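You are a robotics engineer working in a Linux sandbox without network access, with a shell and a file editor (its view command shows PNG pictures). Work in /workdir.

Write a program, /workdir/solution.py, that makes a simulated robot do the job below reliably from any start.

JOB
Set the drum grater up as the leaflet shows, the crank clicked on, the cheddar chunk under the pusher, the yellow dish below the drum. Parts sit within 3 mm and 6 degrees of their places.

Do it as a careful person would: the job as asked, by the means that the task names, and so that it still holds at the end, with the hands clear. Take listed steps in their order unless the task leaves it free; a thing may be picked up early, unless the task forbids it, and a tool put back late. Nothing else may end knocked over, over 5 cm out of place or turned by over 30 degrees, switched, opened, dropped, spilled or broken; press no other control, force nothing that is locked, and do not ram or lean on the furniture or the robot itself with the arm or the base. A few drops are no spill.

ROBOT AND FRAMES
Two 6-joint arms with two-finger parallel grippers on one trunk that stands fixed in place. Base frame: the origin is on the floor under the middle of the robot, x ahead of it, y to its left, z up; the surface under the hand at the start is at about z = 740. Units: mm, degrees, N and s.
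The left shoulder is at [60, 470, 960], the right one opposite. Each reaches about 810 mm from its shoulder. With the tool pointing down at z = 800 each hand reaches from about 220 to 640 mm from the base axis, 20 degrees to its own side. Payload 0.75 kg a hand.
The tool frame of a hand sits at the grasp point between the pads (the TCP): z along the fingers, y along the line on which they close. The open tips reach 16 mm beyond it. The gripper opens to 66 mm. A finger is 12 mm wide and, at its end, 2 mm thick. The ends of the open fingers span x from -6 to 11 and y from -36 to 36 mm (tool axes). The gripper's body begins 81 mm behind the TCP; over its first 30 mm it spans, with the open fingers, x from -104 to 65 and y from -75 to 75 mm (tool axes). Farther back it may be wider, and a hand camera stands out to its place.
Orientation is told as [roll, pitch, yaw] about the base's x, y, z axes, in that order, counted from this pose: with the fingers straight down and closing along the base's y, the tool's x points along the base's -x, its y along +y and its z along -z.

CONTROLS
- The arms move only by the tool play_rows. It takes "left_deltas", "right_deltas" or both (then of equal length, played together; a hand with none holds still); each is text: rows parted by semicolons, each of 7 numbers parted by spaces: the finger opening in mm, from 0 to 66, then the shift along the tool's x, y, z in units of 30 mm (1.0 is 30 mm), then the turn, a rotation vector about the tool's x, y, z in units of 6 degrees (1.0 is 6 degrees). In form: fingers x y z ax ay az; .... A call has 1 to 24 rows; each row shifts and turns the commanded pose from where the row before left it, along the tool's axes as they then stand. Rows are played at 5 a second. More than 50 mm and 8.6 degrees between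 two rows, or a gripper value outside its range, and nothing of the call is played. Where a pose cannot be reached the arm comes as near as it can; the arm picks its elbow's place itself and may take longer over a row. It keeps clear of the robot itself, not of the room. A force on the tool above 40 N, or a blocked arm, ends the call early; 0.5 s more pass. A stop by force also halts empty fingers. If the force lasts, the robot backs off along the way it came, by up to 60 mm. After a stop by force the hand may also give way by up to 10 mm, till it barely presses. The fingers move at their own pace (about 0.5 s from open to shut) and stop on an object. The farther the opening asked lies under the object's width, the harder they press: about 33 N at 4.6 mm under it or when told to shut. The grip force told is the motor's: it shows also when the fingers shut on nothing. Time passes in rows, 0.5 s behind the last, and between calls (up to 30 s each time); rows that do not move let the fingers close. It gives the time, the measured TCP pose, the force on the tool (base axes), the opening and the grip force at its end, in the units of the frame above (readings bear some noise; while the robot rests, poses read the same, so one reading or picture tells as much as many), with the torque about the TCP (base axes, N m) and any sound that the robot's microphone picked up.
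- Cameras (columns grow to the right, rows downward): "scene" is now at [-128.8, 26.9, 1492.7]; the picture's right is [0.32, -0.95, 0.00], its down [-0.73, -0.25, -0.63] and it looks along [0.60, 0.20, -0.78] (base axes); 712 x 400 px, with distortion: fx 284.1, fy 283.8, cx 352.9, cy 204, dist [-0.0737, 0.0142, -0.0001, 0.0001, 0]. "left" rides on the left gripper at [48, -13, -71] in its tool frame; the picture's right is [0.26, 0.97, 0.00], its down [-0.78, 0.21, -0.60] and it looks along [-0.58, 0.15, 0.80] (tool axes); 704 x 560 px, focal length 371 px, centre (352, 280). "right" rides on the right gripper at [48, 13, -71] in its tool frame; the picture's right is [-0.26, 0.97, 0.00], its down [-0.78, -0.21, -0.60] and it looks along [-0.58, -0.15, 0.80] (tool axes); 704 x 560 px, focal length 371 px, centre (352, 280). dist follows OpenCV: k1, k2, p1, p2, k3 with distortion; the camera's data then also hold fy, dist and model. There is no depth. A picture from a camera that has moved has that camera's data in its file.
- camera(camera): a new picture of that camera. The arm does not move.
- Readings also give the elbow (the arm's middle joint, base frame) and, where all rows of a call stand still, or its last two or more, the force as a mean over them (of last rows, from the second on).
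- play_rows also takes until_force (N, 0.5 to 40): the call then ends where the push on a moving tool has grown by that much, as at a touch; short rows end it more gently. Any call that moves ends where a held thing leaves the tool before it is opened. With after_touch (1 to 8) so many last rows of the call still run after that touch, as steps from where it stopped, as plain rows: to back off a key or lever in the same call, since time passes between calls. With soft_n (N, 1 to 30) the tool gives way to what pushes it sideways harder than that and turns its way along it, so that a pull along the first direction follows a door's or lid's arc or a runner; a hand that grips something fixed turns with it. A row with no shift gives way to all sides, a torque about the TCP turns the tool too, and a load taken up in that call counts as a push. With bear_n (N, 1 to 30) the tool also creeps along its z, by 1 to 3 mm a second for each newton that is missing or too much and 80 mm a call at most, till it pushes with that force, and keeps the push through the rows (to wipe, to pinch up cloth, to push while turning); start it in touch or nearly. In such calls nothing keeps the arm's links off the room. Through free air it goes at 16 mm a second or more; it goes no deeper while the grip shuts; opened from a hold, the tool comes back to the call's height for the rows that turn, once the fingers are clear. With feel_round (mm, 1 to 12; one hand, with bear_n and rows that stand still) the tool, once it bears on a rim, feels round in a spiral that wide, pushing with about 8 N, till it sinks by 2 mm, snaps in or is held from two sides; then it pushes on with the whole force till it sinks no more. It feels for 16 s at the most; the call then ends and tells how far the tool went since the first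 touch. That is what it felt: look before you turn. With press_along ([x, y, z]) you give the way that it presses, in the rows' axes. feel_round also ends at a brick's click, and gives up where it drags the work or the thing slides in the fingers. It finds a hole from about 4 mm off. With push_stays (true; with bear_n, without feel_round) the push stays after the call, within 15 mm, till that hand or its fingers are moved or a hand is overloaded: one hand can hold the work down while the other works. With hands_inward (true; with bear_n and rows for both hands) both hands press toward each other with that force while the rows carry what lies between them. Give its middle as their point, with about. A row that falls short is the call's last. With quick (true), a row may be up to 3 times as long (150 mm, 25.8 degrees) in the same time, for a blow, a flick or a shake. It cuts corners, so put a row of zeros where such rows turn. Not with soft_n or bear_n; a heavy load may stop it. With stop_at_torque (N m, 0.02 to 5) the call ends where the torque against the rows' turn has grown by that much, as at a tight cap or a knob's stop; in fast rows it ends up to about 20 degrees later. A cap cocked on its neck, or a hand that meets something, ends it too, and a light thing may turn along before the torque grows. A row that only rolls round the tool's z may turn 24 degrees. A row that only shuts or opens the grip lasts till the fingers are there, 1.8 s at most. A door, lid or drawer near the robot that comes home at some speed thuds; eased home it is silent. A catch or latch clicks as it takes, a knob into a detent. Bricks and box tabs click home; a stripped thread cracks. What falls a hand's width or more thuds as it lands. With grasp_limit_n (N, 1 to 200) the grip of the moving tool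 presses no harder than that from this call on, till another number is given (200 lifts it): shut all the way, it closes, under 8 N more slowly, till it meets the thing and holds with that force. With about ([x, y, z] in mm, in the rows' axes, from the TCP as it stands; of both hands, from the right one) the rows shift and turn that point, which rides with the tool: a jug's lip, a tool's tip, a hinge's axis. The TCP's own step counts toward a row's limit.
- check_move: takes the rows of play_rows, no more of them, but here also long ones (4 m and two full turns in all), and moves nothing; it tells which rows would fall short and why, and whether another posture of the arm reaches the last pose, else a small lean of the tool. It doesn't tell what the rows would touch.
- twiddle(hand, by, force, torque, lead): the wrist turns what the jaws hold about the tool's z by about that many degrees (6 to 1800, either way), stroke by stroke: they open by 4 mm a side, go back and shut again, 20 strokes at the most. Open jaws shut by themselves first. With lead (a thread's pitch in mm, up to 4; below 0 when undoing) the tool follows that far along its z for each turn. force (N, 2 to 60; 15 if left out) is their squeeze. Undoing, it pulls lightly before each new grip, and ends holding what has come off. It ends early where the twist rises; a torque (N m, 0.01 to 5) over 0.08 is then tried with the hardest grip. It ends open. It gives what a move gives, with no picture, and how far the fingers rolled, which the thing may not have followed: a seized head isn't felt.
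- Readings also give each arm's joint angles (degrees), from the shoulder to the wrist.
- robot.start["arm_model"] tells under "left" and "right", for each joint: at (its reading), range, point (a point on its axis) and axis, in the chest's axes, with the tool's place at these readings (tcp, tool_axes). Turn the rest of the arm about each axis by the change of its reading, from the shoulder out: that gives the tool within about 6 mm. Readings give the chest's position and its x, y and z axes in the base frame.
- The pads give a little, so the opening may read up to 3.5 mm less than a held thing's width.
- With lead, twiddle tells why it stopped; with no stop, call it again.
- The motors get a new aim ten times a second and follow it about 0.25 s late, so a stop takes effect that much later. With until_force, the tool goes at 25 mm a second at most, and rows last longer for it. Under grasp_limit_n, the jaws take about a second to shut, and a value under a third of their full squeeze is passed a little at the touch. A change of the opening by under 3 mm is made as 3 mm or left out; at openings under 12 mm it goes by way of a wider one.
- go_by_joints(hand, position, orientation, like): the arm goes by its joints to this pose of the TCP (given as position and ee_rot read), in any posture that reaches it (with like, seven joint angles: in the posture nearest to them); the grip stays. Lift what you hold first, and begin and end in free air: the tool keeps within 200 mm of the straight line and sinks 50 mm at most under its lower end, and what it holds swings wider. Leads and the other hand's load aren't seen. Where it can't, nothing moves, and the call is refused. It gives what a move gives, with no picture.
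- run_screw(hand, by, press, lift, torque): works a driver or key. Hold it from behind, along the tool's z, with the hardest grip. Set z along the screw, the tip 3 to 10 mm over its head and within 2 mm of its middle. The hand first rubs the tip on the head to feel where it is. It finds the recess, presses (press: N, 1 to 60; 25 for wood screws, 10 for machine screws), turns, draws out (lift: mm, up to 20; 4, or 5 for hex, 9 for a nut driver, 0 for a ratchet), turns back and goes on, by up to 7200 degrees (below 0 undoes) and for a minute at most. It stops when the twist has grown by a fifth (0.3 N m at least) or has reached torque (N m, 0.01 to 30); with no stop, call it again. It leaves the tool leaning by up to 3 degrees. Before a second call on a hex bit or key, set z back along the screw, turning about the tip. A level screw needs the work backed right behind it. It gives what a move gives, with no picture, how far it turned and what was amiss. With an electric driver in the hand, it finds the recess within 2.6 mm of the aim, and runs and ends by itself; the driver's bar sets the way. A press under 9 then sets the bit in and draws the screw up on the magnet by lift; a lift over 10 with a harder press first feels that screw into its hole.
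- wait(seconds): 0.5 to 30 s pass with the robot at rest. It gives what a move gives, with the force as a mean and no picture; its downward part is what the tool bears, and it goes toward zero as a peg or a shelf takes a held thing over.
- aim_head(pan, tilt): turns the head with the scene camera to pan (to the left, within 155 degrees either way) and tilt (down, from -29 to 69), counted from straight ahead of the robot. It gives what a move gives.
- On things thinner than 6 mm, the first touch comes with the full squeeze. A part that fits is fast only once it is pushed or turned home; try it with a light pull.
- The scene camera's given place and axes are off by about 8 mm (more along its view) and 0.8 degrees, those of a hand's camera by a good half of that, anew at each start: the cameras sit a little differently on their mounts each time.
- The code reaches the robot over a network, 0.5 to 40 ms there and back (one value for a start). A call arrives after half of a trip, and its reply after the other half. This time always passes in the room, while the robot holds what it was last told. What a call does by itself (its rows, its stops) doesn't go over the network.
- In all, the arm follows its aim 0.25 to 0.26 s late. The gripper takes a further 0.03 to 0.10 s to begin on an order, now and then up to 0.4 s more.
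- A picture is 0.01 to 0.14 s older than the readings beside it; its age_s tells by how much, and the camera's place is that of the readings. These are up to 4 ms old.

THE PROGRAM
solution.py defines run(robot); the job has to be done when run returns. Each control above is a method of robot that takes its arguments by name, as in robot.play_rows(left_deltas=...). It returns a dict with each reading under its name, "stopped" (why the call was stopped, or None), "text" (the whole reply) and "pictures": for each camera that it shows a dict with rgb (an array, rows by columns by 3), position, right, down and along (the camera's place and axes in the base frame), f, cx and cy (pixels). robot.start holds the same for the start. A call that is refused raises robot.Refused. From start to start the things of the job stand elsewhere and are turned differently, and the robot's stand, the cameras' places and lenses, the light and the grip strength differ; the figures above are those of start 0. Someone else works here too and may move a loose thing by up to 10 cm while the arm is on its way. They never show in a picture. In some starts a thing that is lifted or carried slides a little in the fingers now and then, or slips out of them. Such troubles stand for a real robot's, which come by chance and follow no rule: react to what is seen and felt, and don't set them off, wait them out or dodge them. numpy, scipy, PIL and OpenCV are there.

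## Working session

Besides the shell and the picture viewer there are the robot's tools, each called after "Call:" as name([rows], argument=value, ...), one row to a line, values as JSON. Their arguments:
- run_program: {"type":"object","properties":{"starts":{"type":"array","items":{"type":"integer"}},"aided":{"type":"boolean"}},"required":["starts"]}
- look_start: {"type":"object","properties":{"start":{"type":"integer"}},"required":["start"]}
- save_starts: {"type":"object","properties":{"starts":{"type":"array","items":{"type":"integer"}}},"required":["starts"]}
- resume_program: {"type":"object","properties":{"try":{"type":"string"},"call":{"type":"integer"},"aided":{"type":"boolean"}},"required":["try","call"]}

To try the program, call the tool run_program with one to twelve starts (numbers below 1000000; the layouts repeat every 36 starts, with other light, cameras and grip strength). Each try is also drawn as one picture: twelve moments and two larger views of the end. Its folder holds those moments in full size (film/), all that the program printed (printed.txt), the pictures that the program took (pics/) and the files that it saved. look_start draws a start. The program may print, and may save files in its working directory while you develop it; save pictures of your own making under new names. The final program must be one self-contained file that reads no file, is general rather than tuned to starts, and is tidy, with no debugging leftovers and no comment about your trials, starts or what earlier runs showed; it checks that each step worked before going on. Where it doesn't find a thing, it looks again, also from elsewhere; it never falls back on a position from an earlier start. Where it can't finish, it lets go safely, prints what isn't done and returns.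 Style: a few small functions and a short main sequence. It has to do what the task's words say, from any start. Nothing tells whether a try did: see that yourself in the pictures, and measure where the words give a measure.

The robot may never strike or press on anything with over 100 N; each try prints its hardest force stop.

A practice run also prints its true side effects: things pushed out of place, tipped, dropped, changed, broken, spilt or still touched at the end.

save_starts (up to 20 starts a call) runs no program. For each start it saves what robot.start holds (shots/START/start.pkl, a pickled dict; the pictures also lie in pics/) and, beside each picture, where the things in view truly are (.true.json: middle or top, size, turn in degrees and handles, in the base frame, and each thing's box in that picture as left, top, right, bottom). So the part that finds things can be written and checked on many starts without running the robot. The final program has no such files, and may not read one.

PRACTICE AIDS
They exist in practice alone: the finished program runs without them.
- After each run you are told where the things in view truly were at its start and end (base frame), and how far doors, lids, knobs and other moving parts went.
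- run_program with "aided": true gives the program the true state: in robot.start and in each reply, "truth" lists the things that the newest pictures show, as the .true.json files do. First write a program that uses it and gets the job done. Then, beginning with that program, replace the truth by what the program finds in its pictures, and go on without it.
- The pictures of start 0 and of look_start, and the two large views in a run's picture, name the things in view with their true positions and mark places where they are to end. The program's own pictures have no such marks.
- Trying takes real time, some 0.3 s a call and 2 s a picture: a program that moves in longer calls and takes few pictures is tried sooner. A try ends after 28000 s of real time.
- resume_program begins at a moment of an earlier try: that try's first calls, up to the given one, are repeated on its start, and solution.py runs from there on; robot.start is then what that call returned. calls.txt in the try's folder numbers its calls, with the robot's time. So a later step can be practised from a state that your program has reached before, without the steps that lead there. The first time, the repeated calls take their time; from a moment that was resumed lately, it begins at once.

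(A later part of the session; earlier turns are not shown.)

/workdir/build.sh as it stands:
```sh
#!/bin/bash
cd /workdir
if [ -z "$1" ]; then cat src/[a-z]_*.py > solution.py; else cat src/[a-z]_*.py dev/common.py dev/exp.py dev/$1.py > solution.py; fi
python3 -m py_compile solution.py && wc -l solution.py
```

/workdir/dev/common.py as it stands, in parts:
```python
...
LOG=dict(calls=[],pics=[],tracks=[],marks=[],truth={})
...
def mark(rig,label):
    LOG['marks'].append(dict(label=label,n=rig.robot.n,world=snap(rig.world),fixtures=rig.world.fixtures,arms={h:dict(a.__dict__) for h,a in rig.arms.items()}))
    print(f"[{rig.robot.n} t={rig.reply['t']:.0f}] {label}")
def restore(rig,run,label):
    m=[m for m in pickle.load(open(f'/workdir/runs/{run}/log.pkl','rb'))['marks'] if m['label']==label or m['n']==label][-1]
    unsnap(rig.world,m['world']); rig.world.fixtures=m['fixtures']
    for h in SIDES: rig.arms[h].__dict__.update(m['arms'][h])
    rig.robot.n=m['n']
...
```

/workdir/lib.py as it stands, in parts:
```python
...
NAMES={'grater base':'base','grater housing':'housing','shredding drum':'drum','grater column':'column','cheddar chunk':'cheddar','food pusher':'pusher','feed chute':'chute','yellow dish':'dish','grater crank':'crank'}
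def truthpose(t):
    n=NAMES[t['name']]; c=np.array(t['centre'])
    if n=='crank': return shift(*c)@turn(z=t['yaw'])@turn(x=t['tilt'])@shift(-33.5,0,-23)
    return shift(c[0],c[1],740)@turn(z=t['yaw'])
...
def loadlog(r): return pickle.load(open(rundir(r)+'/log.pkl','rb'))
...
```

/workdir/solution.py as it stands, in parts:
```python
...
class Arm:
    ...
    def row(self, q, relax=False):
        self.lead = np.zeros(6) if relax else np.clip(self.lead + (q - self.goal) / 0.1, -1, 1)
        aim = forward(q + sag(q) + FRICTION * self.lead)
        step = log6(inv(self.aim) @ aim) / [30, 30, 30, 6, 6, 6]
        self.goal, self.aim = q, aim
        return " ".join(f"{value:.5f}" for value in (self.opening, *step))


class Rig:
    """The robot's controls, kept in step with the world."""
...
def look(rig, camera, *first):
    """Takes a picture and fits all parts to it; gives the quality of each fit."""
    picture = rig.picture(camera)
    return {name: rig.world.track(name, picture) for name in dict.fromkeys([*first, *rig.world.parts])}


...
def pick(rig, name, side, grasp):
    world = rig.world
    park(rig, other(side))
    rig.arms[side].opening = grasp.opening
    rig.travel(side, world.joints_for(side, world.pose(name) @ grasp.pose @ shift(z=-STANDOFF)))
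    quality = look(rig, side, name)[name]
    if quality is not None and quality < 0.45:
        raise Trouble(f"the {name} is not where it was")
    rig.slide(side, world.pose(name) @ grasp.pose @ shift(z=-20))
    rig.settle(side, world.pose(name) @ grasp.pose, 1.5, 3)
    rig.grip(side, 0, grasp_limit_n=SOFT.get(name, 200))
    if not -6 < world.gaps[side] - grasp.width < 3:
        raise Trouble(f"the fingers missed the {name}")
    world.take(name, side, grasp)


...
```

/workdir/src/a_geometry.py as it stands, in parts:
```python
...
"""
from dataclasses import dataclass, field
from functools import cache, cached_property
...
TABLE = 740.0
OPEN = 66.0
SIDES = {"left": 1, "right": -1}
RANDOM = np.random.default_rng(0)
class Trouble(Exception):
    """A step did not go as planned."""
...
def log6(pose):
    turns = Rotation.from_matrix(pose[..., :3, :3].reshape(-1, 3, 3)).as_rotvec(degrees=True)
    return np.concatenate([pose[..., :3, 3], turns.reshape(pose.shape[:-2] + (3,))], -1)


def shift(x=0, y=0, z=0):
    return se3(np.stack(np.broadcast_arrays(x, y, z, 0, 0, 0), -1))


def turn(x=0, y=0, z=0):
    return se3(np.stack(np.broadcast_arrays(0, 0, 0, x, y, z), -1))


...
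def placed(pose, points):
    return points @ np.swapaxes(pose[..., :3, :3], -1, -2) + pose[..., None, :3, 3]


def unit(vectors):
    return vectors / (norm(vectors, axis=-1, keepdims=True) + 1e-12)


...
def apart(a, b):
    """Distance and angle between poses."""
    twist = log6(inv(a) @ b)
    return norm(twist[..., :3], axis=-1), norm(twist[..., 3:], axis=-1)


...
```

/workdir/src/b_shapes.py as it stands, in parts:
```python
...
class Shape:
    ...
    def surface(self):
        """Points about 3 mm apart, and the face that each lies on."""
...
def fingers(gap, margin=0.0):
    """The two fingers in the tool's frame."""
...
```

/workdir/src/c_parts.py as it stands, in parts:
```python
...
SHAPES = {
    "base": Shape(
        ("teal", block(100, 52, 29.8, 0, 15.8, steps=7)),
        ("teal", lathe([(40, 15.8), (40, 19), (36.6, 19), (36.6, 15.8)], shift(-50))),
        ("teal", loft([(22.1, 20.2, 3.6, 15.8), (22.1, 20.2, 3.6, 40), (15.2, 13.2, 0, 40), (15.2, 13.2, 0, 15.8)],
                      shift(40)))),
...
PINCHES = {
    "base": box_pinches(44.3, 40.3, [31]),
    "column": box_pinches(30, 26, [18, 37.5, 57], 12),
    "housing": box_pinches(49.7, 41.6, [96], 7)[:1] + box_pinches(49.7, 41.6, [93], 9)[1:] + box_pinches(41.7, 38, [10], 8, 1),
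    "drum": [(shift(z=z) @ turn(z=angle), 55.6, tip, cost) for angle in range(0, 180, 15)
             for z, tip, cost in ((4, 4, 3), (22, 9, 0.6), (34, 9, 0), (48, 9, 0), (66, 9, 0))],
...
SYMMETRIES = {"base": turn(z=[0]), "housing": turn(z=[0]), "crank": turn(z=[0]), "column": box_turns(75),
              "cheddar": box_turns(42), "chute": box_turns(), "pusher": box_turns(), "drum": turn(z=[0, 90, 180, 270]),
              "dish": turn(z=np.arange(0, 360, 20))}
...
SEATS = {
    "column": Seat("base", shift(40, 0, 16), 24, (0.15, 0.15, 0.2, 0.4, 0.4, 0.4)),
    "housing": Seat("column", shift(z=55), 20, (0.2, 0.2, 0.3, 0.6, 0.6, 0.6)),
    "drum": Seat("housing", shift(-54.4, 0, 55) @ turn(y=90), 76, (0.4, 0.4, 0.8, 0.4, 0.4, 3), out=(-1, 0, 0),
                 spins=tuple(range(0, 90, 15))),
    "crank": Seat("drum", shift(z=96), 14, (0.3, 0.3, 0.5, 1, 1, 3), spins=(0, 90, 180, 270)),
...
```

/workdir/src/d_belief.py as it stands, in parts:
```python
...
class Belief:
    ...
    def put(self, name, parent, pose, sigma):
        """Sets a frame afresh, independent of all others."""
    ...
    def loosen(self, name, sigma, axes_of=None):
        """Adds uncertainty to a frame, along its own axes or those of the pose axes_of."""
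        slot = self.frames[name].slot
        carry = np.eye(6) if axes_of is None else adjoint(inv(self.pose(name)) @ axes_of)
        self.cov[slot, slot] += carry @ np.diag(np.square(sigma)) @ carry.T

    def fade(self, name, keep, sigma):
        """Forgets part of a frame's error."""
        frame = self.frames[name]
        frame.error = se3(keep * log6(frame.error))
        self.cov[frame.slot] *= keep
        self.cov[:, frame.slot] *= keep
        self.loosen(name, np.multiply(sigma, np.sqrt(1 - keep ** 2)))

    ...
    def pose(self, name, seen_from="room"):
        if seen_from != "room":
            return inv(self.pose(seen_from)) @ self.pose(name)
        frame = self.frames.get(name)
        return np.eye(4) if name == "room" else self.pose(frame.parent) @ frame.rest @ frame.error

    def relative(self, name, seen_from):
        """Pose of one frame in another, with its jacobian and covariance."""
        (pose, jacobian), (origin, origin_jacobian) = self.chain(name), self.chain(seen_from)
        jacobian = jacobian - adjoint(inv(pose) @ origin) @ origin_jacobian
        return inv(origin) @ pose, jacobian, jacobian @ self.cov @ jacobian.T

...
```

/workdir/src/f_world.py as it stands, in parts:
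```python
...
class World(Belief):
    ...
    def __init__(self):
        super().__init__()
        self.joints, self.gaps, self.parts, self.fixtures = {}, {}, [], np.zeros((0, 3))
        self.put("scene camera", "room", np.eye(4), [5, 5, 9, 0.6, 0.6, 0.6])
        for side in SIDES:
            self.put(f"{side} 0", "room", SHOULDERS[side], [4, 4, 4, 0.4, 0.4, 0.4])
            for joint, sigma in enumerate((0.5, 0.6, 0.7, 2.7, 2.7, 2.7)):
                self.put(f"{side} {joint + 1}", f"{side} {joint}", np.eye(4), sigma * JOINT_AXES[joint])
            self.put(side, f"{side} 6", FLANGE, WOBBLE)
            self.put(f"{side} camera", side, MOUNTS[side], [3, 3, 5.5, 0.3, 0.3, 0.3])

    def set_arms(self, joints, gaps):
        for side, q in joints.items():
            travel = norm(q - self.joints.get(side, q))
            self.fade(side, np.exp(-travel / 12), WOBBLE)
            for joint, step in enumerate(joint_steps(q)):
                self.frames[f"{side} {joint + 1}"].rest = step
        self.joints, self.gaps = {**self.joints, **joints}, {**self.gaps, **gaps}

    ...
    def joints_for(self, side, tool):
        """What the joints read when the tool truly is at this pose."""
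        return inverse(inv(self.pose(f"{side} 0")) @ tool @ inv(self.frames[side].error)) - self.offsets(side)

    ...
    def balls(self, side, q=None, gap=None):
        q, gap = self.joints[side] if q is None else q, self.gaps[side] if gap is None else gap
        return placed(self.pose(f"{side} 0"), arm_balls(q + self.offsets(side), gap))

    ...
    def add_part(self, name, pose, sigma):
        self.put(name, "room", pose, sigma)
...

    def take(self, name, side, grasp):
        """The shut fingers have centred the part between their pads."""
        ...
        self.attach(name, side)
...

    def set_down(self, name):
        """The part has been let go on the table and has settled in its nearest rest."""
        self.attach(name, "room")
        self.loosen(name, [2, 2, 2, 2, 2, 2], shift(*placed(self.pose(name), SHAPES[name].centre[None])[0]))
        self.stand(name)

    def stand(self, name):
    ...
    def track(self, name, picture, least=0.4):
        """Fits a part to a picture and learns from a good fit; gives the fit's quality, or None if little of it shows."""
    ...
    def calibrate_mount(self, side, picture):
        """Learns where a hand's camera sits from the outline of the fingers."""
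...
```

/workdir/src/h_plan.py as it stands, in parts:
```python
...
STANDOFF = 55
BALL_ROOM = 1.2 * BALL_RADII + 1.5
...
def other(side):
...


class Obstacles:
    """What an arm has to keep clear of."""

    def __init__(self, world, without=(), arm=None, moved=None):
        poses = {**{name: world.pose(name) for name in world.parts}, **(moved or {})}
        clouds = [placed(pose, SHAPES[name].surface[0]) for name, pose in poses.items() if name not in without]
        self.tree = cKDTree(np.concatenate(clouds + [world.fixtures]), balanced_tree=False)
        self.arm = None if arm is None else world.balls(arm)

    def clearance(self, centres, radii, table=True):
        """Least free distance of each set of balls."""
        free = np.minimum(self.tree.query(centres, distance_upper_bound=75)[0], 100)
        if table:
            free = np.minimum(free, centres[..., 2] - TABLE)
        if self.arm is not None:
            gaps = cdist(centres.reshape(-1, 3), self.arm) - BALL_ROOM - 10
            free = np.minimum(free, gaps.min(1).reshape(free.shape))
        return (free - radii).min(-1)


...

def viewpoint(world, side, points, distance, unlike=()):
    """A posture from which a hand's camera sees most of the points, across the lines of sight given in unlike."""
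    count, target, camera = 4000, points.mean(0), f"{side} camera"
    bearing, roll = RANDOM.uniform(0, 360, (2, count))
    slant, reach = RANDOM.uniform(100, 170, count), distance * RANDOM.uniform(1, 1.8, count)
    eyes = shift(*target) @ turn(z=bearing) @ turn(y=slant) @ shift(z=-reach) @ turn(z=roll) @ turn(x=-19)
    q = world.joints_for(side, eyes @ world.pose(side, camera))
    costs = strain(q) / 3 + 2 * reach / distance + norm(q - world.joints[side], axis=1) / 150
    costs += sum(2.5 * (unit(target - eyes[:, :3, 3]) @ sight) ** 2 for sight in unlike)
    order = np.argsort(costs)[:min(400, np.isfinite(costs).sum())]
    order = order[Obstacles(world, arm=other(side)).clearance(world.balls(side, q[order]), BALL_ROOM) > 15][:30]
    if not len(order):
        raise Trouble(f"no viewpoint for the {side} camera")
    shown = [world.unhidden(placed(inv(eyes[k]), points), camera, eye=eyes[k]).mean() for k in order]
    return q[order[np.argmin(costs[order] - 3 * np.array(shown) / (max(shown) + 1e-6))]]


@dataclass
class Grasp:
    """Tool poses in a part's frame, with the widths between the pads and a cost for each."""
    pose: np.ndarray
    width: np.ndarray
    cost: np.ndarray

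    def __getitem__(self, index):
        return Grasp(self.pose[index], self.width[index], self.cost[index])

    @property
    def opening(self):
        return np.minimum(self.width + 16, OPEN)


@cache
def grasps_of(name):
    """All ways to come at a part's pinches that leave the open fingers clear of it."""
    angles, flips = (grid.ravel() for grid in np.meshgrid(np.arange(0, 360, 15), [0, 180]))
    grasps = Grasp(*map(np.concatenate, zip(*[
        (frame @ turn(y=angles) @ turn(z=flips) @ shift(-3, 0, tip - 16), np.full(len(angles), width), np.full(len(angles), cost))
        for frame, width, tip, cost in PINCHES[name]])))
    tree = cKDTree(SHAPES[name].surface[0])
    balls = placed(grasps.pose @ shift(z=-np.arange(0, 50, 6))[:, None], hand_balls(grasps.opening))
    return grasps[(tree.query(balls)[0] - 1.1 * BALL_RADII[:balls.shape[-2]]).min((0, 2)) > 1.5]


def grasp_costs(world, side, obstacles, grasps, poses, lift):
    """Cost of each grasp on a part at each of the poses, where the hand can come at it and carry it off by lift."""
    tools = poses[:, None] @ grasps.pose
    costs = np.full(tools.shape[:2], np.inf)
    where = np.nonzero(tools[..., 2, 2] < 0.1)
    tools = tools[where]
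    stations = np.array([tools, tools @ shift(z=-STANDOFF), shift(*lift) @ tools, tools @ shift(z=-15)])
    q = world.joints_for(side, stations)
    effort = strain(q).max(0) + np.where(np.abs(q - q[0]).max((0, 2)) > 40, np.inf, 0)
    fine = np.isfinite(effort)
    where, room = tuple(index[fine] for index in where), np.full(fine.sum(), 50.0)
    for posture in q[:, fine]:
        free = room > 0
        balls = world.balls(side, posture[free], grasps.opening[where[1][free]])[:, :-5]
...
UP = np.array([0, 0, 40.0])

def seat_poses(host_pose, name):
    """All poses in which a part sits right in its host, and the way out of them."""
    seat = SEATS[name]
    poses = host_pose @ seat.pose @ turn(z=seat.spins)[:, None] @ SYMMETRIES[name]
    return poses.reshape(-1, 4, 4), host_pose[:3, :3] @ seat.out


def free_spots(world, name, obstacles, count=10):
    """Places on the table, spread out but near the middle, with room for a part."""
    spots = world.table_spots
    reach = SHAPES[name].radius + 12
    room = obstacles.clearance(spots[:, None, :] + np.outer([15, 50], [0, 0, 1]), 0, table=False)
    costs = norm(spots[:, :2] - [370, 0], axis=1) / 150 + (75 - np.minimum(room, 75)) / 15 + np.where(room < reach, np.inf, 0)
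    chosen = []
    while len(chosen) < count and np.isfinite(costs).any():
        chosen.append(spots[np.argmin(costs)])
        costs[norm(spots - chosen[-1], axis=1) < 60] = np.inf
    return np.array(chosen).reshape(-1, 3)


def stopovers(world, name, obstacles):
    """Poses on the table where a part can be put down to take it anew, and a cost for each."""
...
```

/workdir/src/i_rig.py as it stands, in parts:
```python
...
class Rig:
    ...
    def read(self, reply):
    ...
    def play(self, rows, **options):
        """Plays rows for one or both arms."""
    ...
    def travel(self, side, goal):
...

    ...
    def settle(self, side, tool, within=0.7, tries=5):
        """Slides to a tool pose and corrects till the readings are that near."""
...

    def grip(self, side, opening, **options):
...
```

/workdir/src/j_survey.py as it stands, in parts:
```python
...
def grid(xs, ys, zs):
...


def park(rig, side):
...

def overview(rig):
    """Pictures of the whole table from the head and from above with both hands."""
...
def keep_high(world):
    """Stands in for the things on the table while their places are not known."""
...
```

```bash
cd /workdir && python3 - <<'E'
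s=open('src/h_plan.py').read()
s=s.replace('''        self.arm = None if arm is None else world.balls(arm)
''','''        self.arm = None
        if arm is not None:
            tool = world.pose(arm)
            self.arm = world.balls(arm, world.joints_for(arm, np.array([tool, *sweep]))).reshape(-1, len(BALL_ROOM), 3)
''').replace('''    def __init__(self, world, without=(), arm=None, moved=None):''','''    def __init__(self, world, without=(), arm=None, sweep=(), moved=None):''')
s=s.replace('''    """What an arm has to keep clear of."""''','''    """What an arm has to keep clear of: the parts, the other things, and the other arm, also at the tool poses in sweep."""''')
s=s.replace('''        if self.arm is not None:
            gaps = cdist(centres.reshape(-1, 3), self.arm) - BALL_ROOM - 10
''','''        for balls in self.arm:
            gaps = cdist(centres.reshape(-1, 3), balls) - BALL_ROOM - 10
''')
s=s.replace('''        self.arm = None
        if arm is not None:
            tool = world.pose(arm)
            self.arm = world.balls(arm, world.joints_for(arm, np.array([tool, *sweep]))).reshape(-1, len(BALL_ROOM), 3)
''','''        self.arm = [] if arm is None else world.balls(arm, world.joints_for(arm, np.array([world.pose(arm), *sweep])))
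''')
s=s.replace('''def viewpoint(world, side, points, distance, unlike=()):
    """A posture from which a hand's camera sees most of the points, across the lines of sight given in unlike."""''','''def viewpoint(world, side, points, distance, unlike=(), sweep=()):
    """A posture from which a hand's camera sees most of the points, across the lines of sight given in unlike."""''')
s=s.replace("Obstacles(world, arm=other(side)).clearance(world.balls(side, q[order])","Obstacles(world, (), other(side), sweep).clearance(world.balls(side, q[order])")
i=s.index('def seat_poses'); j=s.index('def free_spots')
s=s[:i]+'''def seat_poses(name, seat):
    """All poses in which a part sits right in its host."""
    return (seat.pose @ turn(z=seat.spins)[:, None] @ SYMMETRIES[name]).reshape(-1, 4, 4)


'''+s[j:]
i=s.index('@dataclass\nclass Transfer')
s=s[:i]+'''@dataclass
class Transfer:
    """One hand takes a part by a grasp and brings it to a pose: the goal with this index, or else a stopover."""
    side: str
    grasp: Grasp
    pose: np.ndarray
    goal: int | None


def plan_transfer(world, name, goals, entry, goal_costs=0.0, last=SIDES):
    """The first move of the cheapest series that brings a part to one of the goals, with a hand from last at the end."""
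    grasps, sides = grasps_of(name), list(SIDES)
    around = Obstacles(world, [name])

    def costs_at(poses, way):
        return np.array([grasp_costs(world, side, around, grasps, poses, way) for side in sides]) + grasps.cost / 2

    pick = costs_at(world.pose(name)[None], UP)[:, 0]
    poses, ends = goals, costs_at(goals, entry) + np.reshape(goal_costs, (-1, 1))
    ends[[side not in last for side in sides]] = np.inf
    if (pick + ends.min(1)).min() > ends.min() + 5:
        stops, stop_costs = stopovers(world, name, around)
        at_stops, direct = costs_at(stops, UP), ends
        for _ in range(3):
            onward = (at_stops + ends.min(1)[:, None]).min((0, 2), initial=np.inf) + stop_costs + 3
            poses, ends = np.r_[goals, stops], np.concatenate([direct, at_stops + onward[:, None]], 1)
    total = pick[:, None] + ends
    if np.isinf(total.min()):
        raise Trouble(f"no way to take the {name} and bring it there")
    side, end, grasp = np.unravel_index(total.argmin(), total.shape)
    return Transfer(sides[side], grasps[grasp], poses[end], end if end < len(goals) else None)


def plan_guide(world, grasps, ways, obstacles, way_costs=0.0, sides=SIDES):
    """The best hand and grasp to lead a part, without lifting it, through the poses of one of the ways."""
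    costs = np.array([grasp_costs(world, side, obstacles, grasps, ways.reshape(-1, 4, 4), np.zeros(3)) for side in sides])
    total = costs.reshape(len(sides), *ways.shape[:2], -1).max(2) + grasps.cost + np.reshape(way_costs, (-1, 1))
    if np.isinf(total.min()):
        raise Trouble("no hand can get at it")
    side, way, grasp = np.unravel_index(total.argmin(), total.shape)
    return Transfer(list(sides)[side], grasps[grasp], ways[way, -1], way)
'''
s=s.replace('''@cache
def grasps_of(name):
    """All ways to come at a part's pinches that leave the open fingers clear of it."""
    angles, flips = (grid.ravel() for grid in np.meshgrid(np.arange(0, 360, 15), [0, 180]))
    grasps = Grasp(*map(np.concatenate, zip(*[
        (frame @ turn(y=angles) @ turn(z=flips) @ shift(-3, 0, tip - 16), np.full(len(angles), width), np.full(len(angles), cost))
        for frame, width, tip, cost in PINCHES[name]])))
''','''def approaches(pinches):
    """All ways to come at the pinches."""
    angles, flips = (values.ravel() for values in np.meshgrid(np.arange(0, 360, 15), [0, 180]))
    return Grasp(*map(np.concatenate, zip(*[
        (frame @ turn(y=angles) @ turn(z=flips) @ shift(-3, 0, tip - 16), np.full(len(angles), width), np.full(len(angles), cost))
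        for frame, width, tip, cost in pinches])))


@cache
def grasps_of(name):
    """The grasps of a part that leave the open fingers clear of it."""
    grasps = approaches(PINCHES[name])
''')
open('src/h_plan.py','w').write(s)
s=open('src/a_geometry.py').read()
s=s.replace("from dataclasses import dataclass, field","from dataclasses import dataclass, field, replace")
open('src/a_geometry.py','w').write(s)
E
cat > src/k_skills.py <<'E'
# --------------------------------------------------------------------------------------------------------------- skills

GRIP = {"cheddar": 4}
PADS = shift(3, 0, 8)
SEEN = 0.45


def look(rig, camera, *first):
    """Takes a picture and fits all parts to it; gives the quality of each fit."""
    picture = rig.picture(camera)
    return {name: rig.world.track(name, picture) for name in dict.fromkeys([*first, *rig.world.parts])}


def sight(world, side, points):
    return unit(points.mean(0) - world.pose(f"{side} camera")[:3, 3])


def watch(rig, side, points, *names, unlike=(), sweep=()):
    """Looks at some points with a free hand, from other sides too, till it has made out the named parts."""
    unlike, missing = list(unlike), set(names)
    rig.arms[side].opening = OPEN
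    for _ in range(3):
        rig.travel(side, viewpoint(rig.world, side, points, 150, unlike, sweep))
        fits = look(rig, side, *names)
        missing -= {name for name in names if (fits[name] or 0) >= SEEN}
        if not missing:
            return
        unlike.append(sight(rig.world, side, points))
    raise Trouble(f"cannot make out the {' and the '.join(missing)}")


def points_of(world, name, count):
    return placed(world.pose(name), SHAPES[name].surface[0][:count])


def pinch(rig, name, side, grasp):
    """Comes at a part and shuts the fingers on it."""
    world = rig.world
    rig.arms[side].opening = grasp.opening
    rig.travel(side, world.joints_for(side, world.pose(name) @ grasp.pose @ shift(z=-STANDOFF)))
    for distance in (22, 8):
        quality = look(rig, side, name)[name]
        if quality is not None and quality < SEEN - 0.05:
            raise Trouble(f"the {name} is not where it was")
        rig.slide(side, world.pose(name) @ grasp.pose @ shift(z=-distance))
    rig.settle(side, world.pose(name) @ grasp.pose, 1.5, 3)
    rig.grip(side, 0, grasp_limit_n=GRIP.get(name, 200))
    if not -6 < world.gaps[side] - grasp.width < 3:
        raise Trouble(f"the fingers missed the {name}")


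def check_hold(rig, name, side, grasp):
    """Finds out how a part now sits in the fingers."""
    world = rig.world
    if world.gaps[side] < grasp.width - 7:
        raise Trouble(f"the {name} slipped out")
    picture = rig.picture(side)
    for slide in (1, 5):
        world.loosen(name, [slide, 0.2, slide, 0.5, 2.5 * slide, 0.5], world.pose(side) @ PADS)
        if (world.track(name, picture, 0.55 if slide == 1 else SEEN) or 0) >= 0.55:
            break
    distance, angle = apart(world.pose(side, name) @ PADS, grasp.pose @ PADS)
    if distance > 6 or angle > 12:
        raise Trouble(f"the {name} slid in the fingers")


def pick(rig, name, side, grasp):
    world = rig.world
    park(rig, other(side))
    pinch(rig, name, side, grasp)
    world.take(name, side, grasp)
    rig.slide(side, shift(*UP) @ world.pose(side))
    check_hold(rig, name, side, grasp)


def tool_for(world, name, side, pose):
    return pose @ world.pose(side, name)


def carry(rig, name, side, grasp, pose):
    rig.travel(side, rig.world.joints_for(side, tool_for(rig.world, name, side, pose)))
    check_hold(rig, name, side, grasp)


def withdraw(rig, side, grasp):
    rig.grip(side, grasp.opening)
    rig.slide(side, rig.world.pose(side) @ shift(z=-STANDOFF))


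def put_down(rig, name, side, grasp, pose):
    world = rig.world
    carry(rig, name, side, grasp, shift(*UP) @ pose)
    rig.slide(side, tool_for(world, name, side, shift(z=7) @ pose))
    rig.slide(side, tool_for(world, name, side, shift(z=-1) @ pose), 3, free=False)
    world.set_down(name)
    withdraw(rig, side, grasp)
    look(rig, side, name)


def fetch(rig, name, seat, costs=0.0, last=SIDES):
    """Brings a part before its seat, regrasping it on the table as needed; gives the hand, the grasp and the chosen seat."""
    world, poses = rig.world, seat_poses(name, seat)
    for _ in range(5):
        host = world.pose(seat.host)
        move = plan_transfer(world, name, host @ poses, host[:3, :3] @ seat.entry, costs, last)
        pick(rig, name, move.side, move.grasp)
        if move.goal is not None:
            carry(rig, name, move.side, move.grasp, world.pose(seat.host) @ shift(*seat.entry) @ poses[move.goal])
            return Fitting(rig, name, move.side, move.grasp, replace(seat, pose=poses[move.goal]))
        put_down(rig, name, move.side, move.grasp, move.pose)
    raise Trouble(f"cannot get a good hold of the {name}")


@dataclass
class Fitting:
    """A part in a hand, on its way into its seat."""
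    rig: Rig
    name: str
    side: str
    grasp: Grasp
    seat: Seat

    def tool(self, gap, aside=0):
        """Where the tool is when the part is that far out of its seat."""
        world, seat = self.rig.world, self.seat
        offsets = np.multiply.outer(gap, seat.out) + aside
        return tool_for(world, self.name, self.side, world.pose(seat.host) @ shift(*offsets.T) @ seat.pose)

    def gap(self):
        return (self.rig.world.pose(self.name, self.seat.host) - self.seat.pose)[:3, 3] @ self.seat.out

    def mouth(self):
        """Points on the part and on its host where the two are nearest."""
        ours, theirs = (points_of(self.rig.world, name, 1500) for name in (self.name, self.seat.host))
        distances = cdist(ours, theirs)
        return np.r_[ours[np.argsort(distances.min(1))[:60]], theirs[np.argsort(distances.min(0))[:60]]]

    def line_up(self):
        """Holds the part just short of its seat and looks at both with both hands."""
        rig, names = self.rig, (self.seat.host, self.name)
        rig.slide(self.side, self.tool(self.seat.depth + 9))
        points, home = self.mouth(), self.tool(0)
        watch(rig, other(self.side), points, *names, unlike=[sight(rig.world, self.side, points)],
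              sweep=[home, home @ shift(z=-STANDOFF)])
        look(rig, self.side, *names)

    def pressing(self, force):
        """The force with which the hand presses the part toward its seat, and the point where it acts."""
        world, seat = self.rig.world, self.seat
        host = world.pose(seat.host)
        tip = world.pose(self.name, self.side) @ shift(z=110 * (self.name == "drum"))
        return {"force": -force * host[:3, :3] @ seat.out, "point": tip[:3, 3]}

    def stroke(self, end, force):
        """Moves the part in to this gap; with a force, it also presses on and circles a little."""
        rig, arm = self.rig, self.rig.arms[self.side]
        ramp = np.r_[np.zeros(4), np.linspace(0.3, 1, 5), np.ones(6)] if force else np.zeros(4)
        gaps = np.interp(np.arange(len(ramp)), [-1, 3], [self.gap(), end])
        phase = RANDOM.uniform(0, 7) + 1.2 * np.arange(len(ramp))
        circle = np.c_[np.cos(phase), np.sin(phase), 0 * phase] @ self.seat.pose[:3, :3].T * 1.6 * ramp[:, None]
        path = rig.world.joints_for(self.side, self.tool(np.r_[gaps, end, end], np.r_[circle, np.zeros((2, 3))]))
        rows = [arm.row(q, **self.pressing(force * share)) for q, share in zip(path, np.r_[ramp, ramp[-2:]])]
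        rig.play({self.side: rows + [arm.row(path[-1], True, **self.pressing(force / 2))]})

    def work_in(self):
        """Goes in stroke by stroke till the part is home or stuck; gives the gap that is left."""
        self.rig.slide(self.side, self.tool(self.seat.depth + 2.5), 2.5)
        force = 0
        while (before := self.gap()) > 1:
            self.stroke(max(before - 5, -1), force)
            gained = before - self.gap()
            if force and gained < 1:
                break
            force = 5 if gained < 3 else 0
        return self.gap()

    def insert(self, within=2.5, again=None):
        """Works the part in; where it catches, draws it out and takes a new look."""
        rig, world = self.rig, self.rig.world
        for attempt in range(8):
            if self.work_in() < within:
                return
            rig.slide(self.side, self.tool(self.seat.depth + 9), 3, free=False)
            world.shake()
            check_hold(rig, self.name, self.side, self.grasp)
            look(rig, other(self.side), self.seat.host, self.name)
            if attempt % 3 == 2 and again is None:
                self.line_up()
        raise Trouble(f"the {self.name} does not go in")

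    def let_go(self):
        """Opens the hand and sees that the part sits in its seat."""
        rig, world, seat = self.rig, self.rig.world, self.seat
        world.shake()
        world.seat(self.name, seat)
        withdraw(rig, self.side, self.grasp)
        check_seat(rig, self.name, seat, (other(self.side), self.side))


def check_seat(rig, name, seat, cameras):
    world = rig.world
    world.loosen(name, [0, 0, 4, 0, 0, 0])
    fits = [look(rig, camera, seat.host, name)[name] or 0 for camera in cameras]
    if max(fits) < SEEN + 0.1:
        watch(rig, cameras[-1], points_of(world, name, 100), seat.host, name)
    if abs((world.pose(name, seat.host) - seat.pose)[:3, 3] @ seat.out) > max(2, 3 * seat.play[2]):
        raise Trouble(f"the {name} does not sit right")
E
cat > src/l_steps.py <<'E'
# ---------------------------------------------------------------------------------------------------------------- steps

DRUM_BEGUN = replace(SEATS["drum"], pose=shift(-47) @ SEATS["drum"].pose, depth=29, play=(1.5, 1.5, 3, 2, 2, 3))
KNOB = shift(68.2, 0, 33)
HANGING = shift(41.6, 0, 55) @ turn(y=90)


def fit(rig, name, seat=None):
    fitting = fetch(rig, name, seat or SEATS[name])
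    fitting.line_up()
    fitting.insert()
    fitting.let_go()


def hold_drum(rig, sides=SIDES, arm=None):
    """Pinches the drum's rim and pushes the drum home."""
    world, seat = rig.world, SEATS["drum"]
    now, grasps = world.pose("drum", "housing"), grasps_of("drum")
    spin = np.degrees(np.arctan2(now[1, 0], -now[2, 0]))
    seat = replace(seat, pose=seat.pose @ turn(z=spin))
    way = world.pose("housing") @ np.array([[now, seat.pose]])
    move = plan_guide(world, grasps[grasps.cost > 1], way, Obstacles(world, ["drum", "crank"], arm), sides=sides)
    pinch(rig, "drum", move.side, move.grasp)
    world.take("drum", move.side, move.grasp)
    fitting = Fitting(rig, "drum", move.side, move.grasp, seat)
    rig.slide(move.side, fitting.tool(min(fitting.gap(), 6)), 4, free=False)
    fitting.stroke(-1, 4)
    return fitting


def push_drum(rig):
    for side in SIDES:
        park(rig, side)
    hold_drum(rig).let_go()


def click_crank(rig):
    world = rig.world
    shaft_side = "left" if world.pose("housing")[1, 0] > 0 else "right"
    crank = fetch(rig, "crank", SEATS["crank"], last=[shaft_side])
    crank.line_up()
    drum = hold_drum(rig, [other(shaft_side)], shaft_side)
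    world.seat("drum", drum.seat)
    look(rig, shaft_side, "housing", "drum", "crank")
    crank.insert(within=6, again=False)
    press_together(rig, crank, drum)
    world.seat("crank", crank.seat)
    withdraw(rig, crank.side, crank.grasp)
    withdraw(rig, drum.side, drum.grasp)
    world.shake()
    check_seat(rig, "crank", crank.seat, (drum.side, crank.side))


def press_together(rig, *fittings):
    """Presses the crank and the drum toward each other, harder and harder, till the crank clicks."""
    postures = {fitting.side: rig.world.joints[fitting.side] for fitting in fittings}

    def ramp(forces):
        rig.play({fitting.side: [rig.arms[fitting.side].row(postures[fitting.side], True, **fitting.pressing(force))
                                 for force in forces] for fitting in fittings})

    for force in range(8, 33, 6):
        ramp([force - 4, force - 2, force, force, force])
        if "click" in rig.reply["text"]:
            break
    clicked = "click" in rig.reply["text"]
    ramp(np.linspace(force, 0, 5))
    if not clicked:
        raise Trouble("the crank did not click")
E
python3 - <<'E'
s=open('/workdir/src/f_world.py').read()
s=s.replace('''    def set_down(self, name):''','''    def seat(self, name, seat):
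        self.put(name, seat.host, seat.pose, seat.play)

    def shake(self):
        """Allows for what a hand's work on the grater may have shifted."""
        self.loosen("base", [0.7, 0.7, 0, 0, 0, 0.4])
        for name in self.parts:
            if self.frames[name].parent in SHAPES:
                self.fade(name, 0.6, SEATS[name].play)

    def set_down(self, name):''')
open('/workdir/src/f_world.py','w').write(s)
E
cat > dev/exp.py <<'E'
def setup(robot):
    rig=Rig(robot); w=rig.world; keep_high(w)
    for h in SIDES: w.calibrate_mount(h,rig.picture(h,robot.start['pictures'][h]))
    pics=overview(rig); now=(w.joints,w.gaps)
    for n,t in LOG['truth'].items():
        if n in NAMES: w.add_part(NAMES[n],truthpose(t),[2,2,2,2,2,2]); w.stand(NAMES[n])
    for p in pics:
        w.set_arms(p.joints,p.gaps)
        for n in w.parts: w.track(n,p)
    w.set_arms(*now)
    w.fixtures=grid(690,np.arange(-400,500,8),TABLE+np.arange(0,280,8))
    w.table_spots=grid(np.arange(320,540,20),np.arange(-160,200,20),TABLE)
    mark(rig,'surveyed'); return rig
def resume(robot,run,label):
    rig=Rig(robot); restore(rig,run,label); return rig
def refind(rig,n):
    rig.picture('scene'); t=[t for k,t in LOG['truth'].items() if NAMES.get(k)==n][0]; rig.world.add_part(n,truthpose(t),[2]*6); rig.world.stand(n)
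def f1(a): return ' '.join(f'{x:.1f}' for x in np.ravel(a))
def trace(owner,name,after):
    f=owner[name] if isinstance(owner,dict) else getattr(owner,name)
    def g(*a,**k):
        r=f(*a,**k); after(r,*a,**k); return r
    if isinstance(owner,dict): owner[name]=g
    else: setattr(owner,name,g)
def say(*a): print(*a); LOG.setdefault('say',[]).append(' '.join(map(str,a)))
def hush(*a): LOG.setdefault('say',[]).append(' '.join(map(str,a)))
G=globals()
def tiltof(M): return np.degrees(np.arccos(-M[2,2])).round()
trace(G,'plan_transfer',lambda T,w,n,*a,**k: hush('plan',n,T.side,T.goal,'tilt',tiltof(w.pose(n)@T.grasp.pose),tiltof(T.pose@T.grasp.pose),'w',T.grasp.width,f1(T.grasp.pose[:3,3])))
trace(G,'check_hold',lambda r,rig,n,h,g: hush(f' [{rig.robot.n}] hold',n,f'{rig.world.gaps[h]:.1f} q{LOG["tracks"][-1][2] or 0:.2f}',f1(log6(inv(PADS)@rig.world.pose(n,h)@g.pose@PADS))))
def seatoff(f): return f1(log6(inv(f.seat.pose)@f.rig.world.pose(f.name,f.seat.host)))
trace(Fitting,'stroke',lambda r,f,end,force: hush(f'  [{f.rig.robot.n}] stroke {end:.1f} F{force}:',seatoff(f),'|',f1(f.rig.reply[f.side+'_force'])))
trace(Fitting,'line_up',lambda r,f: hush(f' [{f.rig.robot.n}] lined',seatoff(f),'sd',f1(np.sqrt(np.diag(f.rig.world.relative(f.name,f.seat.host)[2])))))
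trace(G,'check_seat',lambda r,rig,n,s,c: hush(f' [{rig.robot.n}] seated',n,f1(log6(inv(s.pose)@rig.world.pose(n,s.host)))))
E
cat > dev/e4.py <<'E'
def dev(robot):
    rig=setup(robot); w=rig.world
    for n,f in (('column',lambda: fit(rig,'column')),('housing',lambda: fit(rig,'housing')),('drum',lambda: fit(rig,'drum',DRUM_BEGUN)),('pushed',lambda: push_drum(rig)),('crank',lambda: click_crank(rig))):
        f(); mark(rig,n)
E
cat > say.py <<'E'
import sys,pickle,glob
L=pickle.load(open(glob.glob(f'/workdir/runs/{sys.argv[1]}*')[-1]+'/log.pkl','rb'))
S=L.get('say',[]); a=sys.argv[2:]
if a and a[0]=='-s': S=[s for s in S if 'stroke' not in s]; a=a[1:]
if a: S=S[slice(*[int(x) if x else None for x in a[0].split(':')])]
print('\n'.join(S))
E
./build.sh e4
```

```text
1442 solution.py
```

Call:
run_program(starts=[51], aided=true)

```text
start 51: the program ran to its end; ended at 135 s after 57 calls; force stops 0; side effects: none; picture: runs/015_start51/film.png
truly, at the start (base frame, mm): grater base middle [488.0, 40.0, 760.0], turned -89.0 degrees; grater column middle [361.0, 92.0, 777.0], turned 131.0 degrees; grater housing middle [546.0, 244.0, 790.0], turned 116.0 degrees; shredding drum middle [441.0, 283.0, 795.0], turned -107.0 degrees; cheddar chunk middle [370.0, -7.0, 761.0], turned -49.0 degrees; feed chute middle [331.0, -136.0, 770.0], turned -110.0 degrees; food pusher middle [440.0, -116.0, 773.0], turned -102.0 degrees; yellow dish middle [324.0, 251.0, 761.0], turned -103.0 degrees; grater crank middle [588.0, 86.0, 752.0], turned -81.0 degrees; cinnamon tin middle [435.0, 370.0, 748.0], turned 0.0 degrees; yellow mailer right inner wall middle [391.0, 477.0, 741.0], turned to 0.0 degrees (shut 90.0, open 0.0); yellow mailer right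 wall top middle [391.0, 509.0, 741.0], turned to 0.0 degrees (shut 90.0, open 0.0); yellow mailer right outer wall middle [391.0, 542.0, 741.0], turned to -0.0 degrees (shut 90.0, open 0.0); yellow mailer right front ear middle [308.0, 551.0, 741.0], turned to -0.0 degrees (shut 90.0, open 0.0); yellow mailer right back ear middle [473.0, 551.0, 741.0], turned to 0.0 degrees (shut 90.0, open 0.0)
truly, at the end (base frame, mm): grater base middle [488.0, 40.0, 760.0], turned -89.0 degrees; grater column middle [489.0, 0.0, 793.0], turned 91.0 degrees; grater housing middle [608.0, 289.0, 790.0], turned 111.0 degrees; shredding drum middle [441.0, 283.0, 795.0], turned -107.0 degrees; cheddar chunk middle [370.0, -7.0, 761.0], turned -49.0 degrees; feed chute middle [331.0, -136.0, 770.0], turned -110.0 degrees; food pusher middle [440.0, -116.0, 773.0], turned -102.0 degrees; yellow dish middle [324.0, 251.0, 761.0], turned -103.0 degrees; grater crank middle [588.0, 86.0, 752.0], turned -81.0 degrees; cinnamon tin middle [435.0, 370.0, 748.0], turned 0.0 degrees; yellow mailer right inner wall middle [391.0, 477.0, 741.0], turned to 0.0 degrees (shut 90.0, open 0.0); yellow mailer right wall top middle [391.0, 509.0, 741.0], turned to 0.0 degrees (shut 90.0, open 0.0); yellow mailer right back ear middle [473.0, 551.0, 741.0], turned to 0.0 degrees (shut 90.0, open 0.0); yellow mailer right lid wing middle [556.0, 561.0, 741.0], turned to 0.0 degrees (shut 90.0, open 0.0); yellow mailer right outer wall middle [391.0, 542.0, 741.0], turned to -0.0 degrees (shut 90.0, open 0.0); leaflet middle [771.0, 33.0, 873.0], turned -83.0 degrees
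truly, parts that move: yellow mailer right inner wall turns from 90 (shut) to 0 (open) degrees: 0 at the start, 0 to 0 on the way, 0 at the end; yellow mailer right wall top turns from 90 (shut) to 0 (open) degrees: 0 at the start, 0 to 0 on the way, 0 at the end; yellow mailer right outer wall turns from 90 (shut) to 0 (open) degrees: -0 at the start, -0 to -0 on the way, -0 at the end; yellow mailer right front ear turns from 90 (shut) to 0 (open) degrees: -0 at the start, -0 to -0 on the way, -0 at the end; yellow mailer right back ear turns from 90 (shut) to 0 (open) degrees: 0 at the start, 0 to 0 on the way, 0 at the end; yellow mailer right lid wing turns from 90 (shut) to 0 (open) degrees: 0 at the start, 0 to 0 on the way, 0 at the end; yellow mailer front wall turns from 90 (shut) to 0 (open) degrees: 0 at the start, 0 to 0 on the way, 0 at the end
[24 t=69] surveyed
[52 t=116] column
Traceback (most recent call last):
  File "solution.py", line 1402, in run
    try: dev(spy)
         ~~~^^^^^
  File "solution.py", line 1442, in dev
    f(); mark(rig,n)
    ~^^
  File "solution.py", line 1441, in <lambda>
    for n,f in (('column',lambda: fit(rig,'column')),('housing',lambda: fit(rig,'housing')),('drum',lambda: fit(rig,'drum',DRUM_BEGUN)),('pushed',lambda: push_drum(rig)),('crank',lambda: click_crank(rig))):
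                                                                        ~~~^^^^^^^^^^^^^^^
  File "solution.py", line 1298, in fit
    fitting = fetch(rig, name, seat or SEATS[name])
  File "solution.py", line 1188, in fetch
    pick(rig, name, move.side, move.grasp)
    ~~~~^^^^^^^^^^^^^^^^^^^^^^^^^^^^^^^^^^
  File "solution.py", line 1152, in pick
    pinch(rig, name, side, grasp)
    ~~~~~^^^^^^^^^^^^^^^^^^^^^^^^
  File "solution.py", line 1126, in pinch
    raise Trouble(f"the {name} is not where it was")
<run_path>.Trouble: the housing is not where it was
```

```bash
cd /workdir && python3 say.py 015
```

```text
plan column left 1 tilt 45.0 45.0 w 30 0.0 4.9 57.7
 [36] hold column 28.8 q0.87 -1.0 0.0 -1.1 0.0 0.0 -0.1
 [38] hold column 28.8 q0.82 -1.1 0.0 -1.1 -0.0 -0.3 -0.2
 [42] lined -1.9 -0.8 33.9 -0.4 -0.1 -0.2 sd 0.7 0.3 0.3 0.3 0.6 0.3
  [44] stroke 19.1 F0: -0.0 0.2 20.6 0.1 0.0 0.0 | -6.6 11.6 0.7
  [45] stroke 15.6 F0: -0.8 -1.4 21.3 -0.3 0.3 0.2 | -3.9 7.0 2.8
  [46] stroke 16.3 F5: 0.9 0.4 8.0 0.6 0.1 -0.1 | 10.0 -15.1 -4.8
  [47] stroke 3.0 F0: 0.7 -0.3 4.1 0.1 0.0 0.2 | -6.9 10.7 -0.4
  [48] stroke -0.9 F0: 0.5 -0.5 -0.0 0.1 -0.0 0.0 | -4.6 8.5 0.3
 [52] seated column -0.0 -0.1 0.1 0.1 -0.1 0.1
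plan housing left 0 tilt 45.0 45.0 w 41.6 7.1 0.0 95.8
```

```bash
cd /workdir && cat >> dev/exp.py <<'E'
def steps(rig,names):
    S={'drum':lambda: fit(rig,'drum',DRUM_BEGUN),'pushed':lambda: push_drum(rig),'crank':lambda: click_crank(rig),'turned':lambda: turn_crank(rig)}
    for n in names.split():
        for k in range(2):
            try: S.get(n,lambda: fit(rig,n))(); break
            except Trouble as e:
                if 'not where' not in str(e) or k or n=='pushed': raise
                say(e); [park(rig,h) for h in SIDES]; refind(rig,n)
        mark(rig,n)
E
cat > dev/e4.py <<'E'
def dev(robot):
    steps(resume(robot,'015_start51','column'),'housing drum pushed crank')
E
./build.sh e4
```

```text
1449 solution.py
```

Call:
resume_program(try="015_start51", call=52, aided=true)

```text
start 51: the program ran to its end; ended at 278 s after 64 calls; force stops 0; side effects: none; picture: runs/016_start51/film.png
truly, at the start (base frame, mm): grater base middle [488.0, 40.0, 760.0], turned -89.0 degrees; grater column middle [361.0, 92.0, 777.0], turned 131.0 degrees; grater housing middle [546.0, 244.0, 790.0], turned 116.0 degrees; shredding drum middle [441.0, 283.0, 795.0], turned -107.0 degrees; cheddar chunk middle [370.0, -7.0, 761.0], turned -49.0 degrees; feed chute middle [331.0, -136.0, 770.0], turned -110.0 degrees; food pusher middle [440.0, -116.0, 773.0], turned -102.0 degrees; yellow dish middle [324.0, 251.0, 761.0], turned -103.0 degrees; grater crank middle [588.0, 86.0, 752.0], turned -81.0 degrees; cinnamon tin middle [435.0, 370.0, 748.0], turned 0.0 degrees; yellow mailer right inner wall middle [391.0, 477.0, 741.0], turned to 0.0 degrees (shut 90.0, open 0.0); yellow mailer right wall top middle [391.0, 509.0,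 741.0], turned to 0.0 degrees (shut 90.0, open 0.0); yellow mailer right outer wall middle [391.0, 542.0, 741.0], turned to -0.0 degrees (shut 90.0, open 0.0); yellow mailer right front ear middle [308.0, 551.0, 741.0], turned to -0.0 degrees (shut 90.0, open 0.0); yellow mailer right back ear middle [473.0, 551.0, 741.0], turned to 0.0 degrees (shut 90.0, open 0.0)
truly, at the end (base frame, mm): grater base middle [488.0, 40.0, 760.0], turned -89.0 degrees; grater column middle [488.0, 0.0, 793.0], turned 91.0 degrees; grater housing middle [488.0, -1.0, 861.0], turned 91.0 degrees; shredding drum middle [321.0, 80.0, 795.0], turned 94.0 degrees; cheddar chunk middle [370.0, -7.0, 761.0], turned -49.0 degrees; feed chute middle [331.0, -136.0, 770.0], turned -110.0 degrees; food pusher middle [440.0, -116.0, 773.0], turned -102.0 degrees; yellow dish middle [324.0, 251.0, 761.0], turned -103.0 degrees; grater crank middle [588.0, 86.0, 752.0], turned -81.0 degrees; cinnamon tin middle [435.0, 370.0, 748.0], turned 0.0 degrees; yellow mailer right inner wall middle [391.0, 477.0, 741.0], turned to 0.0 degrees (shut 90.0, open 0.0); yellow mailer right wall top middle [391.0, 509.0, 741.0], turned to 0.0 degrees (shut 90.0, open 0.0); yellow mailer right outer wall middle [391.0, 542.0, 741.0], turned to -0.0 degrees (shut 90.0, open 0.0); yellow mailer right back ear middle [473.0, 551.0, 741.0], turned to 0.0 degrees (shut 90.0, open 0.0); yellow mailer right front ear middle [308.0, 551.0, 741.0], turned to -0.0 degrees (shut 90.0, open 0.0); yellow mailer right lid wing middle [556.0, 561.0, 741.0], turned to 0.0 degrees (shut 90.0, open 0.0)
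truly, parts that move: yellow mailer right inner wall turns from 90 (shut) to 0 (open) degrees: 0 at the start, 0 to 0 on the way, 0 at the end; yellow mailer right wall top turns from 90 (shut) to 0 (open) degrees: 0 at the start, 0 to 0 on the way, 0 at the end; yellow mailer right outer wall turns from 90 (shut) to 0 (open) degrees: -0 at the start, -0 to -0 on the way, -0 at the end; yellow mailer right front ear turns from 90 (shut) to 0 (open) degrees: -0 at the start, -0 to -0 on the way, -0 at the end; yellow mailer right back ear turns from 90 (shut) to 0 (open) degrees: 0 at the start, 0 to 0 on the way, 0 at the end; yellow mailer right lid wing turns from 90 (shut) to 0 (open) degrees: 0 at the start, 0 to 0 on the way, 0 at the end; yellow mailer front wall turns from 90 (shut) to 0 (open) degrees: 0 at the start, 0 to 0 on the way, 0 at the end
the housing is not where it was
[87 t=185] housing
Traceback (most recent call last):
  File "solution.py", line 1402, in run
    try: dev(spy)
         ~~~^^^^^
  File "solution.py", line 1449, in dev
    steps(resume(robot,'015_start51','column'),'housing drum pushed crank')
    ~~~~~^^^^^^^^^^^^^^^^^^^^^^^^^^^^^^^^^^^^^^^^^^^^^^^^^^^^^^^^^^^^^^^^^^
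  File "solution.py", line 1443, in steps
    try: S.get(n,lambda: fit(rig,n))(); break
         ~~~~~~~~~~~~~~~~~~~~~~~~~~~^^
  File "solution.py", line 1440, in <lambda>
    S={'drum':lambda: fit(rig,'drum',DRUM_BEGUN),'pushed':lambda: push_drum(rig),'crank':lambda: click_crank(rig),'turned':lambda: turn_crank(rig)}
                      ~~~^^^^^^^^^^^^^^^^^^^^^^^
  File "solution.py", line 1298, in fit
    fitting = fetch(rig, name, seat or SEATS[name])
  File "solution.py", line 1188, in fetch
    pick(rig, name, move.side, move.grasp)
    ~~~~^^^^^^^^^^^^^^^^^^^^^^^^^^^^^^^^^^
  File "solution.py", line 1152, in pick
    pinch(rig, name, side, grasp)
    ~~~~~^^^^^^^^^^^^^^^^^^^^^^^^
  File "solution.py", line 1131, in pinch
    raise Trouble(f"the fingers missed the {name}")
<run_path>.Trouble: the fingers missed the drum
```

```bash
cd /workdir && python3 say.py 016
```

```text
plan housing left 0 tilt 45.0 45.0 w 41.6 7.1 0.0 95.8
the housing is not where it was
plan housing left 0 tilt 45.0 45.0 w 41.6 7.1 0.0 95.8
 [71] hold housing 41.5 q0.98 0.5 0.0 -0.9 -0.3 0.1 0.1
 [73] hold housing 41.5 q0.95 0.7 -0.1 -1.3 -0.2 0.5 0.0
 [77] lined 1.5 -5.2 30.4 -0.5 -0.4 0.2 sd 0.4 0.5 0.3 0.4 0.3 0.4
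  [79] stroke 17.6 F0: 1.0 -0.1 18.2 0.1 0.2 0.1 | -8.7 6.5 -1.1
  [80] stroke 13.2 F0: 0.9 -0.8 12.8 0.1 0.1 0.2 | -1.8 2.0 -1.6
  [81] stroke 7.8 F0: -0.1 -1.1 8.6 0.1 0.2 0.2 | 4.1 -2.3 -0.5
  [82] stroke 3.6 F0: 0.3 -0.6 1.2 0.3 -0.0 0.1 | 1.8 -0.7 -1.9
  [83] stroke -1.0 F0: -0.7 -1.1 0.6 0.3 0.3 0.3 | 1.5 0.5 0.2
 [87] seated housing -0.2 -0.0 -0.2 -0.3 0.2 0.3
plan drum left None tilt 15.0 15.0 w 55.6 -4.7 -0.0 40.0
 [97] hold drum 54.9 q0.88 -0.3 0.1 -0.6 -0.1 0.0 -0.0
 [100] hold drum 54.8 q0.87 -0.2 0.1 -0.1 -0.1 0.0 -0.0
plan drum right 0 tilt 75.0 61.0 w 55.6 -3.0 5.2 52.7
```

```bash
cd /workdir && python3 -c "
from lib import *
L=loadlog('016_start51')
for n,name,kw,r in L['calls'][-14:]: print(n,name[:4],r.get('right_position'),r.get('right_ee_rot'),r.get('right_force'),r.get('right_finger_gap'),r.get('right_grip_force'))
"; python3 show.py 016 l | tail -5; python3 show.py 016 104-120 - 420 3
```

```text
103 play [399.9, -379.8, 1066.8] [-0.1, -5.3, 15.0] [-1.0, -0.3, -1.4] 66.0 0.0
104 play [400.0, -379.8, 1066.9] [-0.1, -5.3, 15.0] [-0.5, 0.2, -1.8] 66.0 0.1
105 came None None None None None
106 play [400.1, -379.8, 1067.1] [-0.1, -5.3, 15.0] [0.9, 0.5, 1.0] 66.0 0.0
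107 play [292.9, 30.4, 848.5] [12.8, -74.0, 11.2] [0.3, -7.8, 5.6] 66.0 0.1
108 play [293.0, 30.5, 833.7] [13.4, -73.9, 10.7] [-0.1, -9.3, 8.3] 66.0 0.1
109 came None None None None None
110 play [293.0, 30.6, 833.7] [13.5, -73.9, 10.7] [-0.8, -9.2, 7.2] 66.0 0.1
111 came None None None None None
112 play [293.0, 30.7, 833.7] [13.6, -73.9, 10.6] [0.5, -9.6, 7.5] 66.0 0.1
113 play [293.0, 30.8, 833.7] [13.6, -73.9, 10.6] [0.8, -8.4, 7.0] 66.0 0.1
114 play [293.0, 30.9, 833.8] [13.7, -73.9, 10.5] [0.6, -8.8, 6.9] 66.0 0.0
115 play [293.0, 31.0, 833.8] [13.8, -73.9, 10.4] [0.4, -6.9, 5.9] 66.0 0.1
116 play [293.0, 31.7, 834.4] [14.0, -74.2, 10.1] [-0.3, -7.1, 7.9] 0.0 25.8
97 left dru0.88
100 left dru0.87
105 left dru0.67 bas0.58 che0.71 pus0.79 chu0.54
109 right dru0.86 bas0.78 hou0.96 dis0.96 cra0.88 che0.63 col0.81
111 right dru0.88 bas0.75 hou0.96 dis0.97 cra0.86 che0.72 col0.86
```

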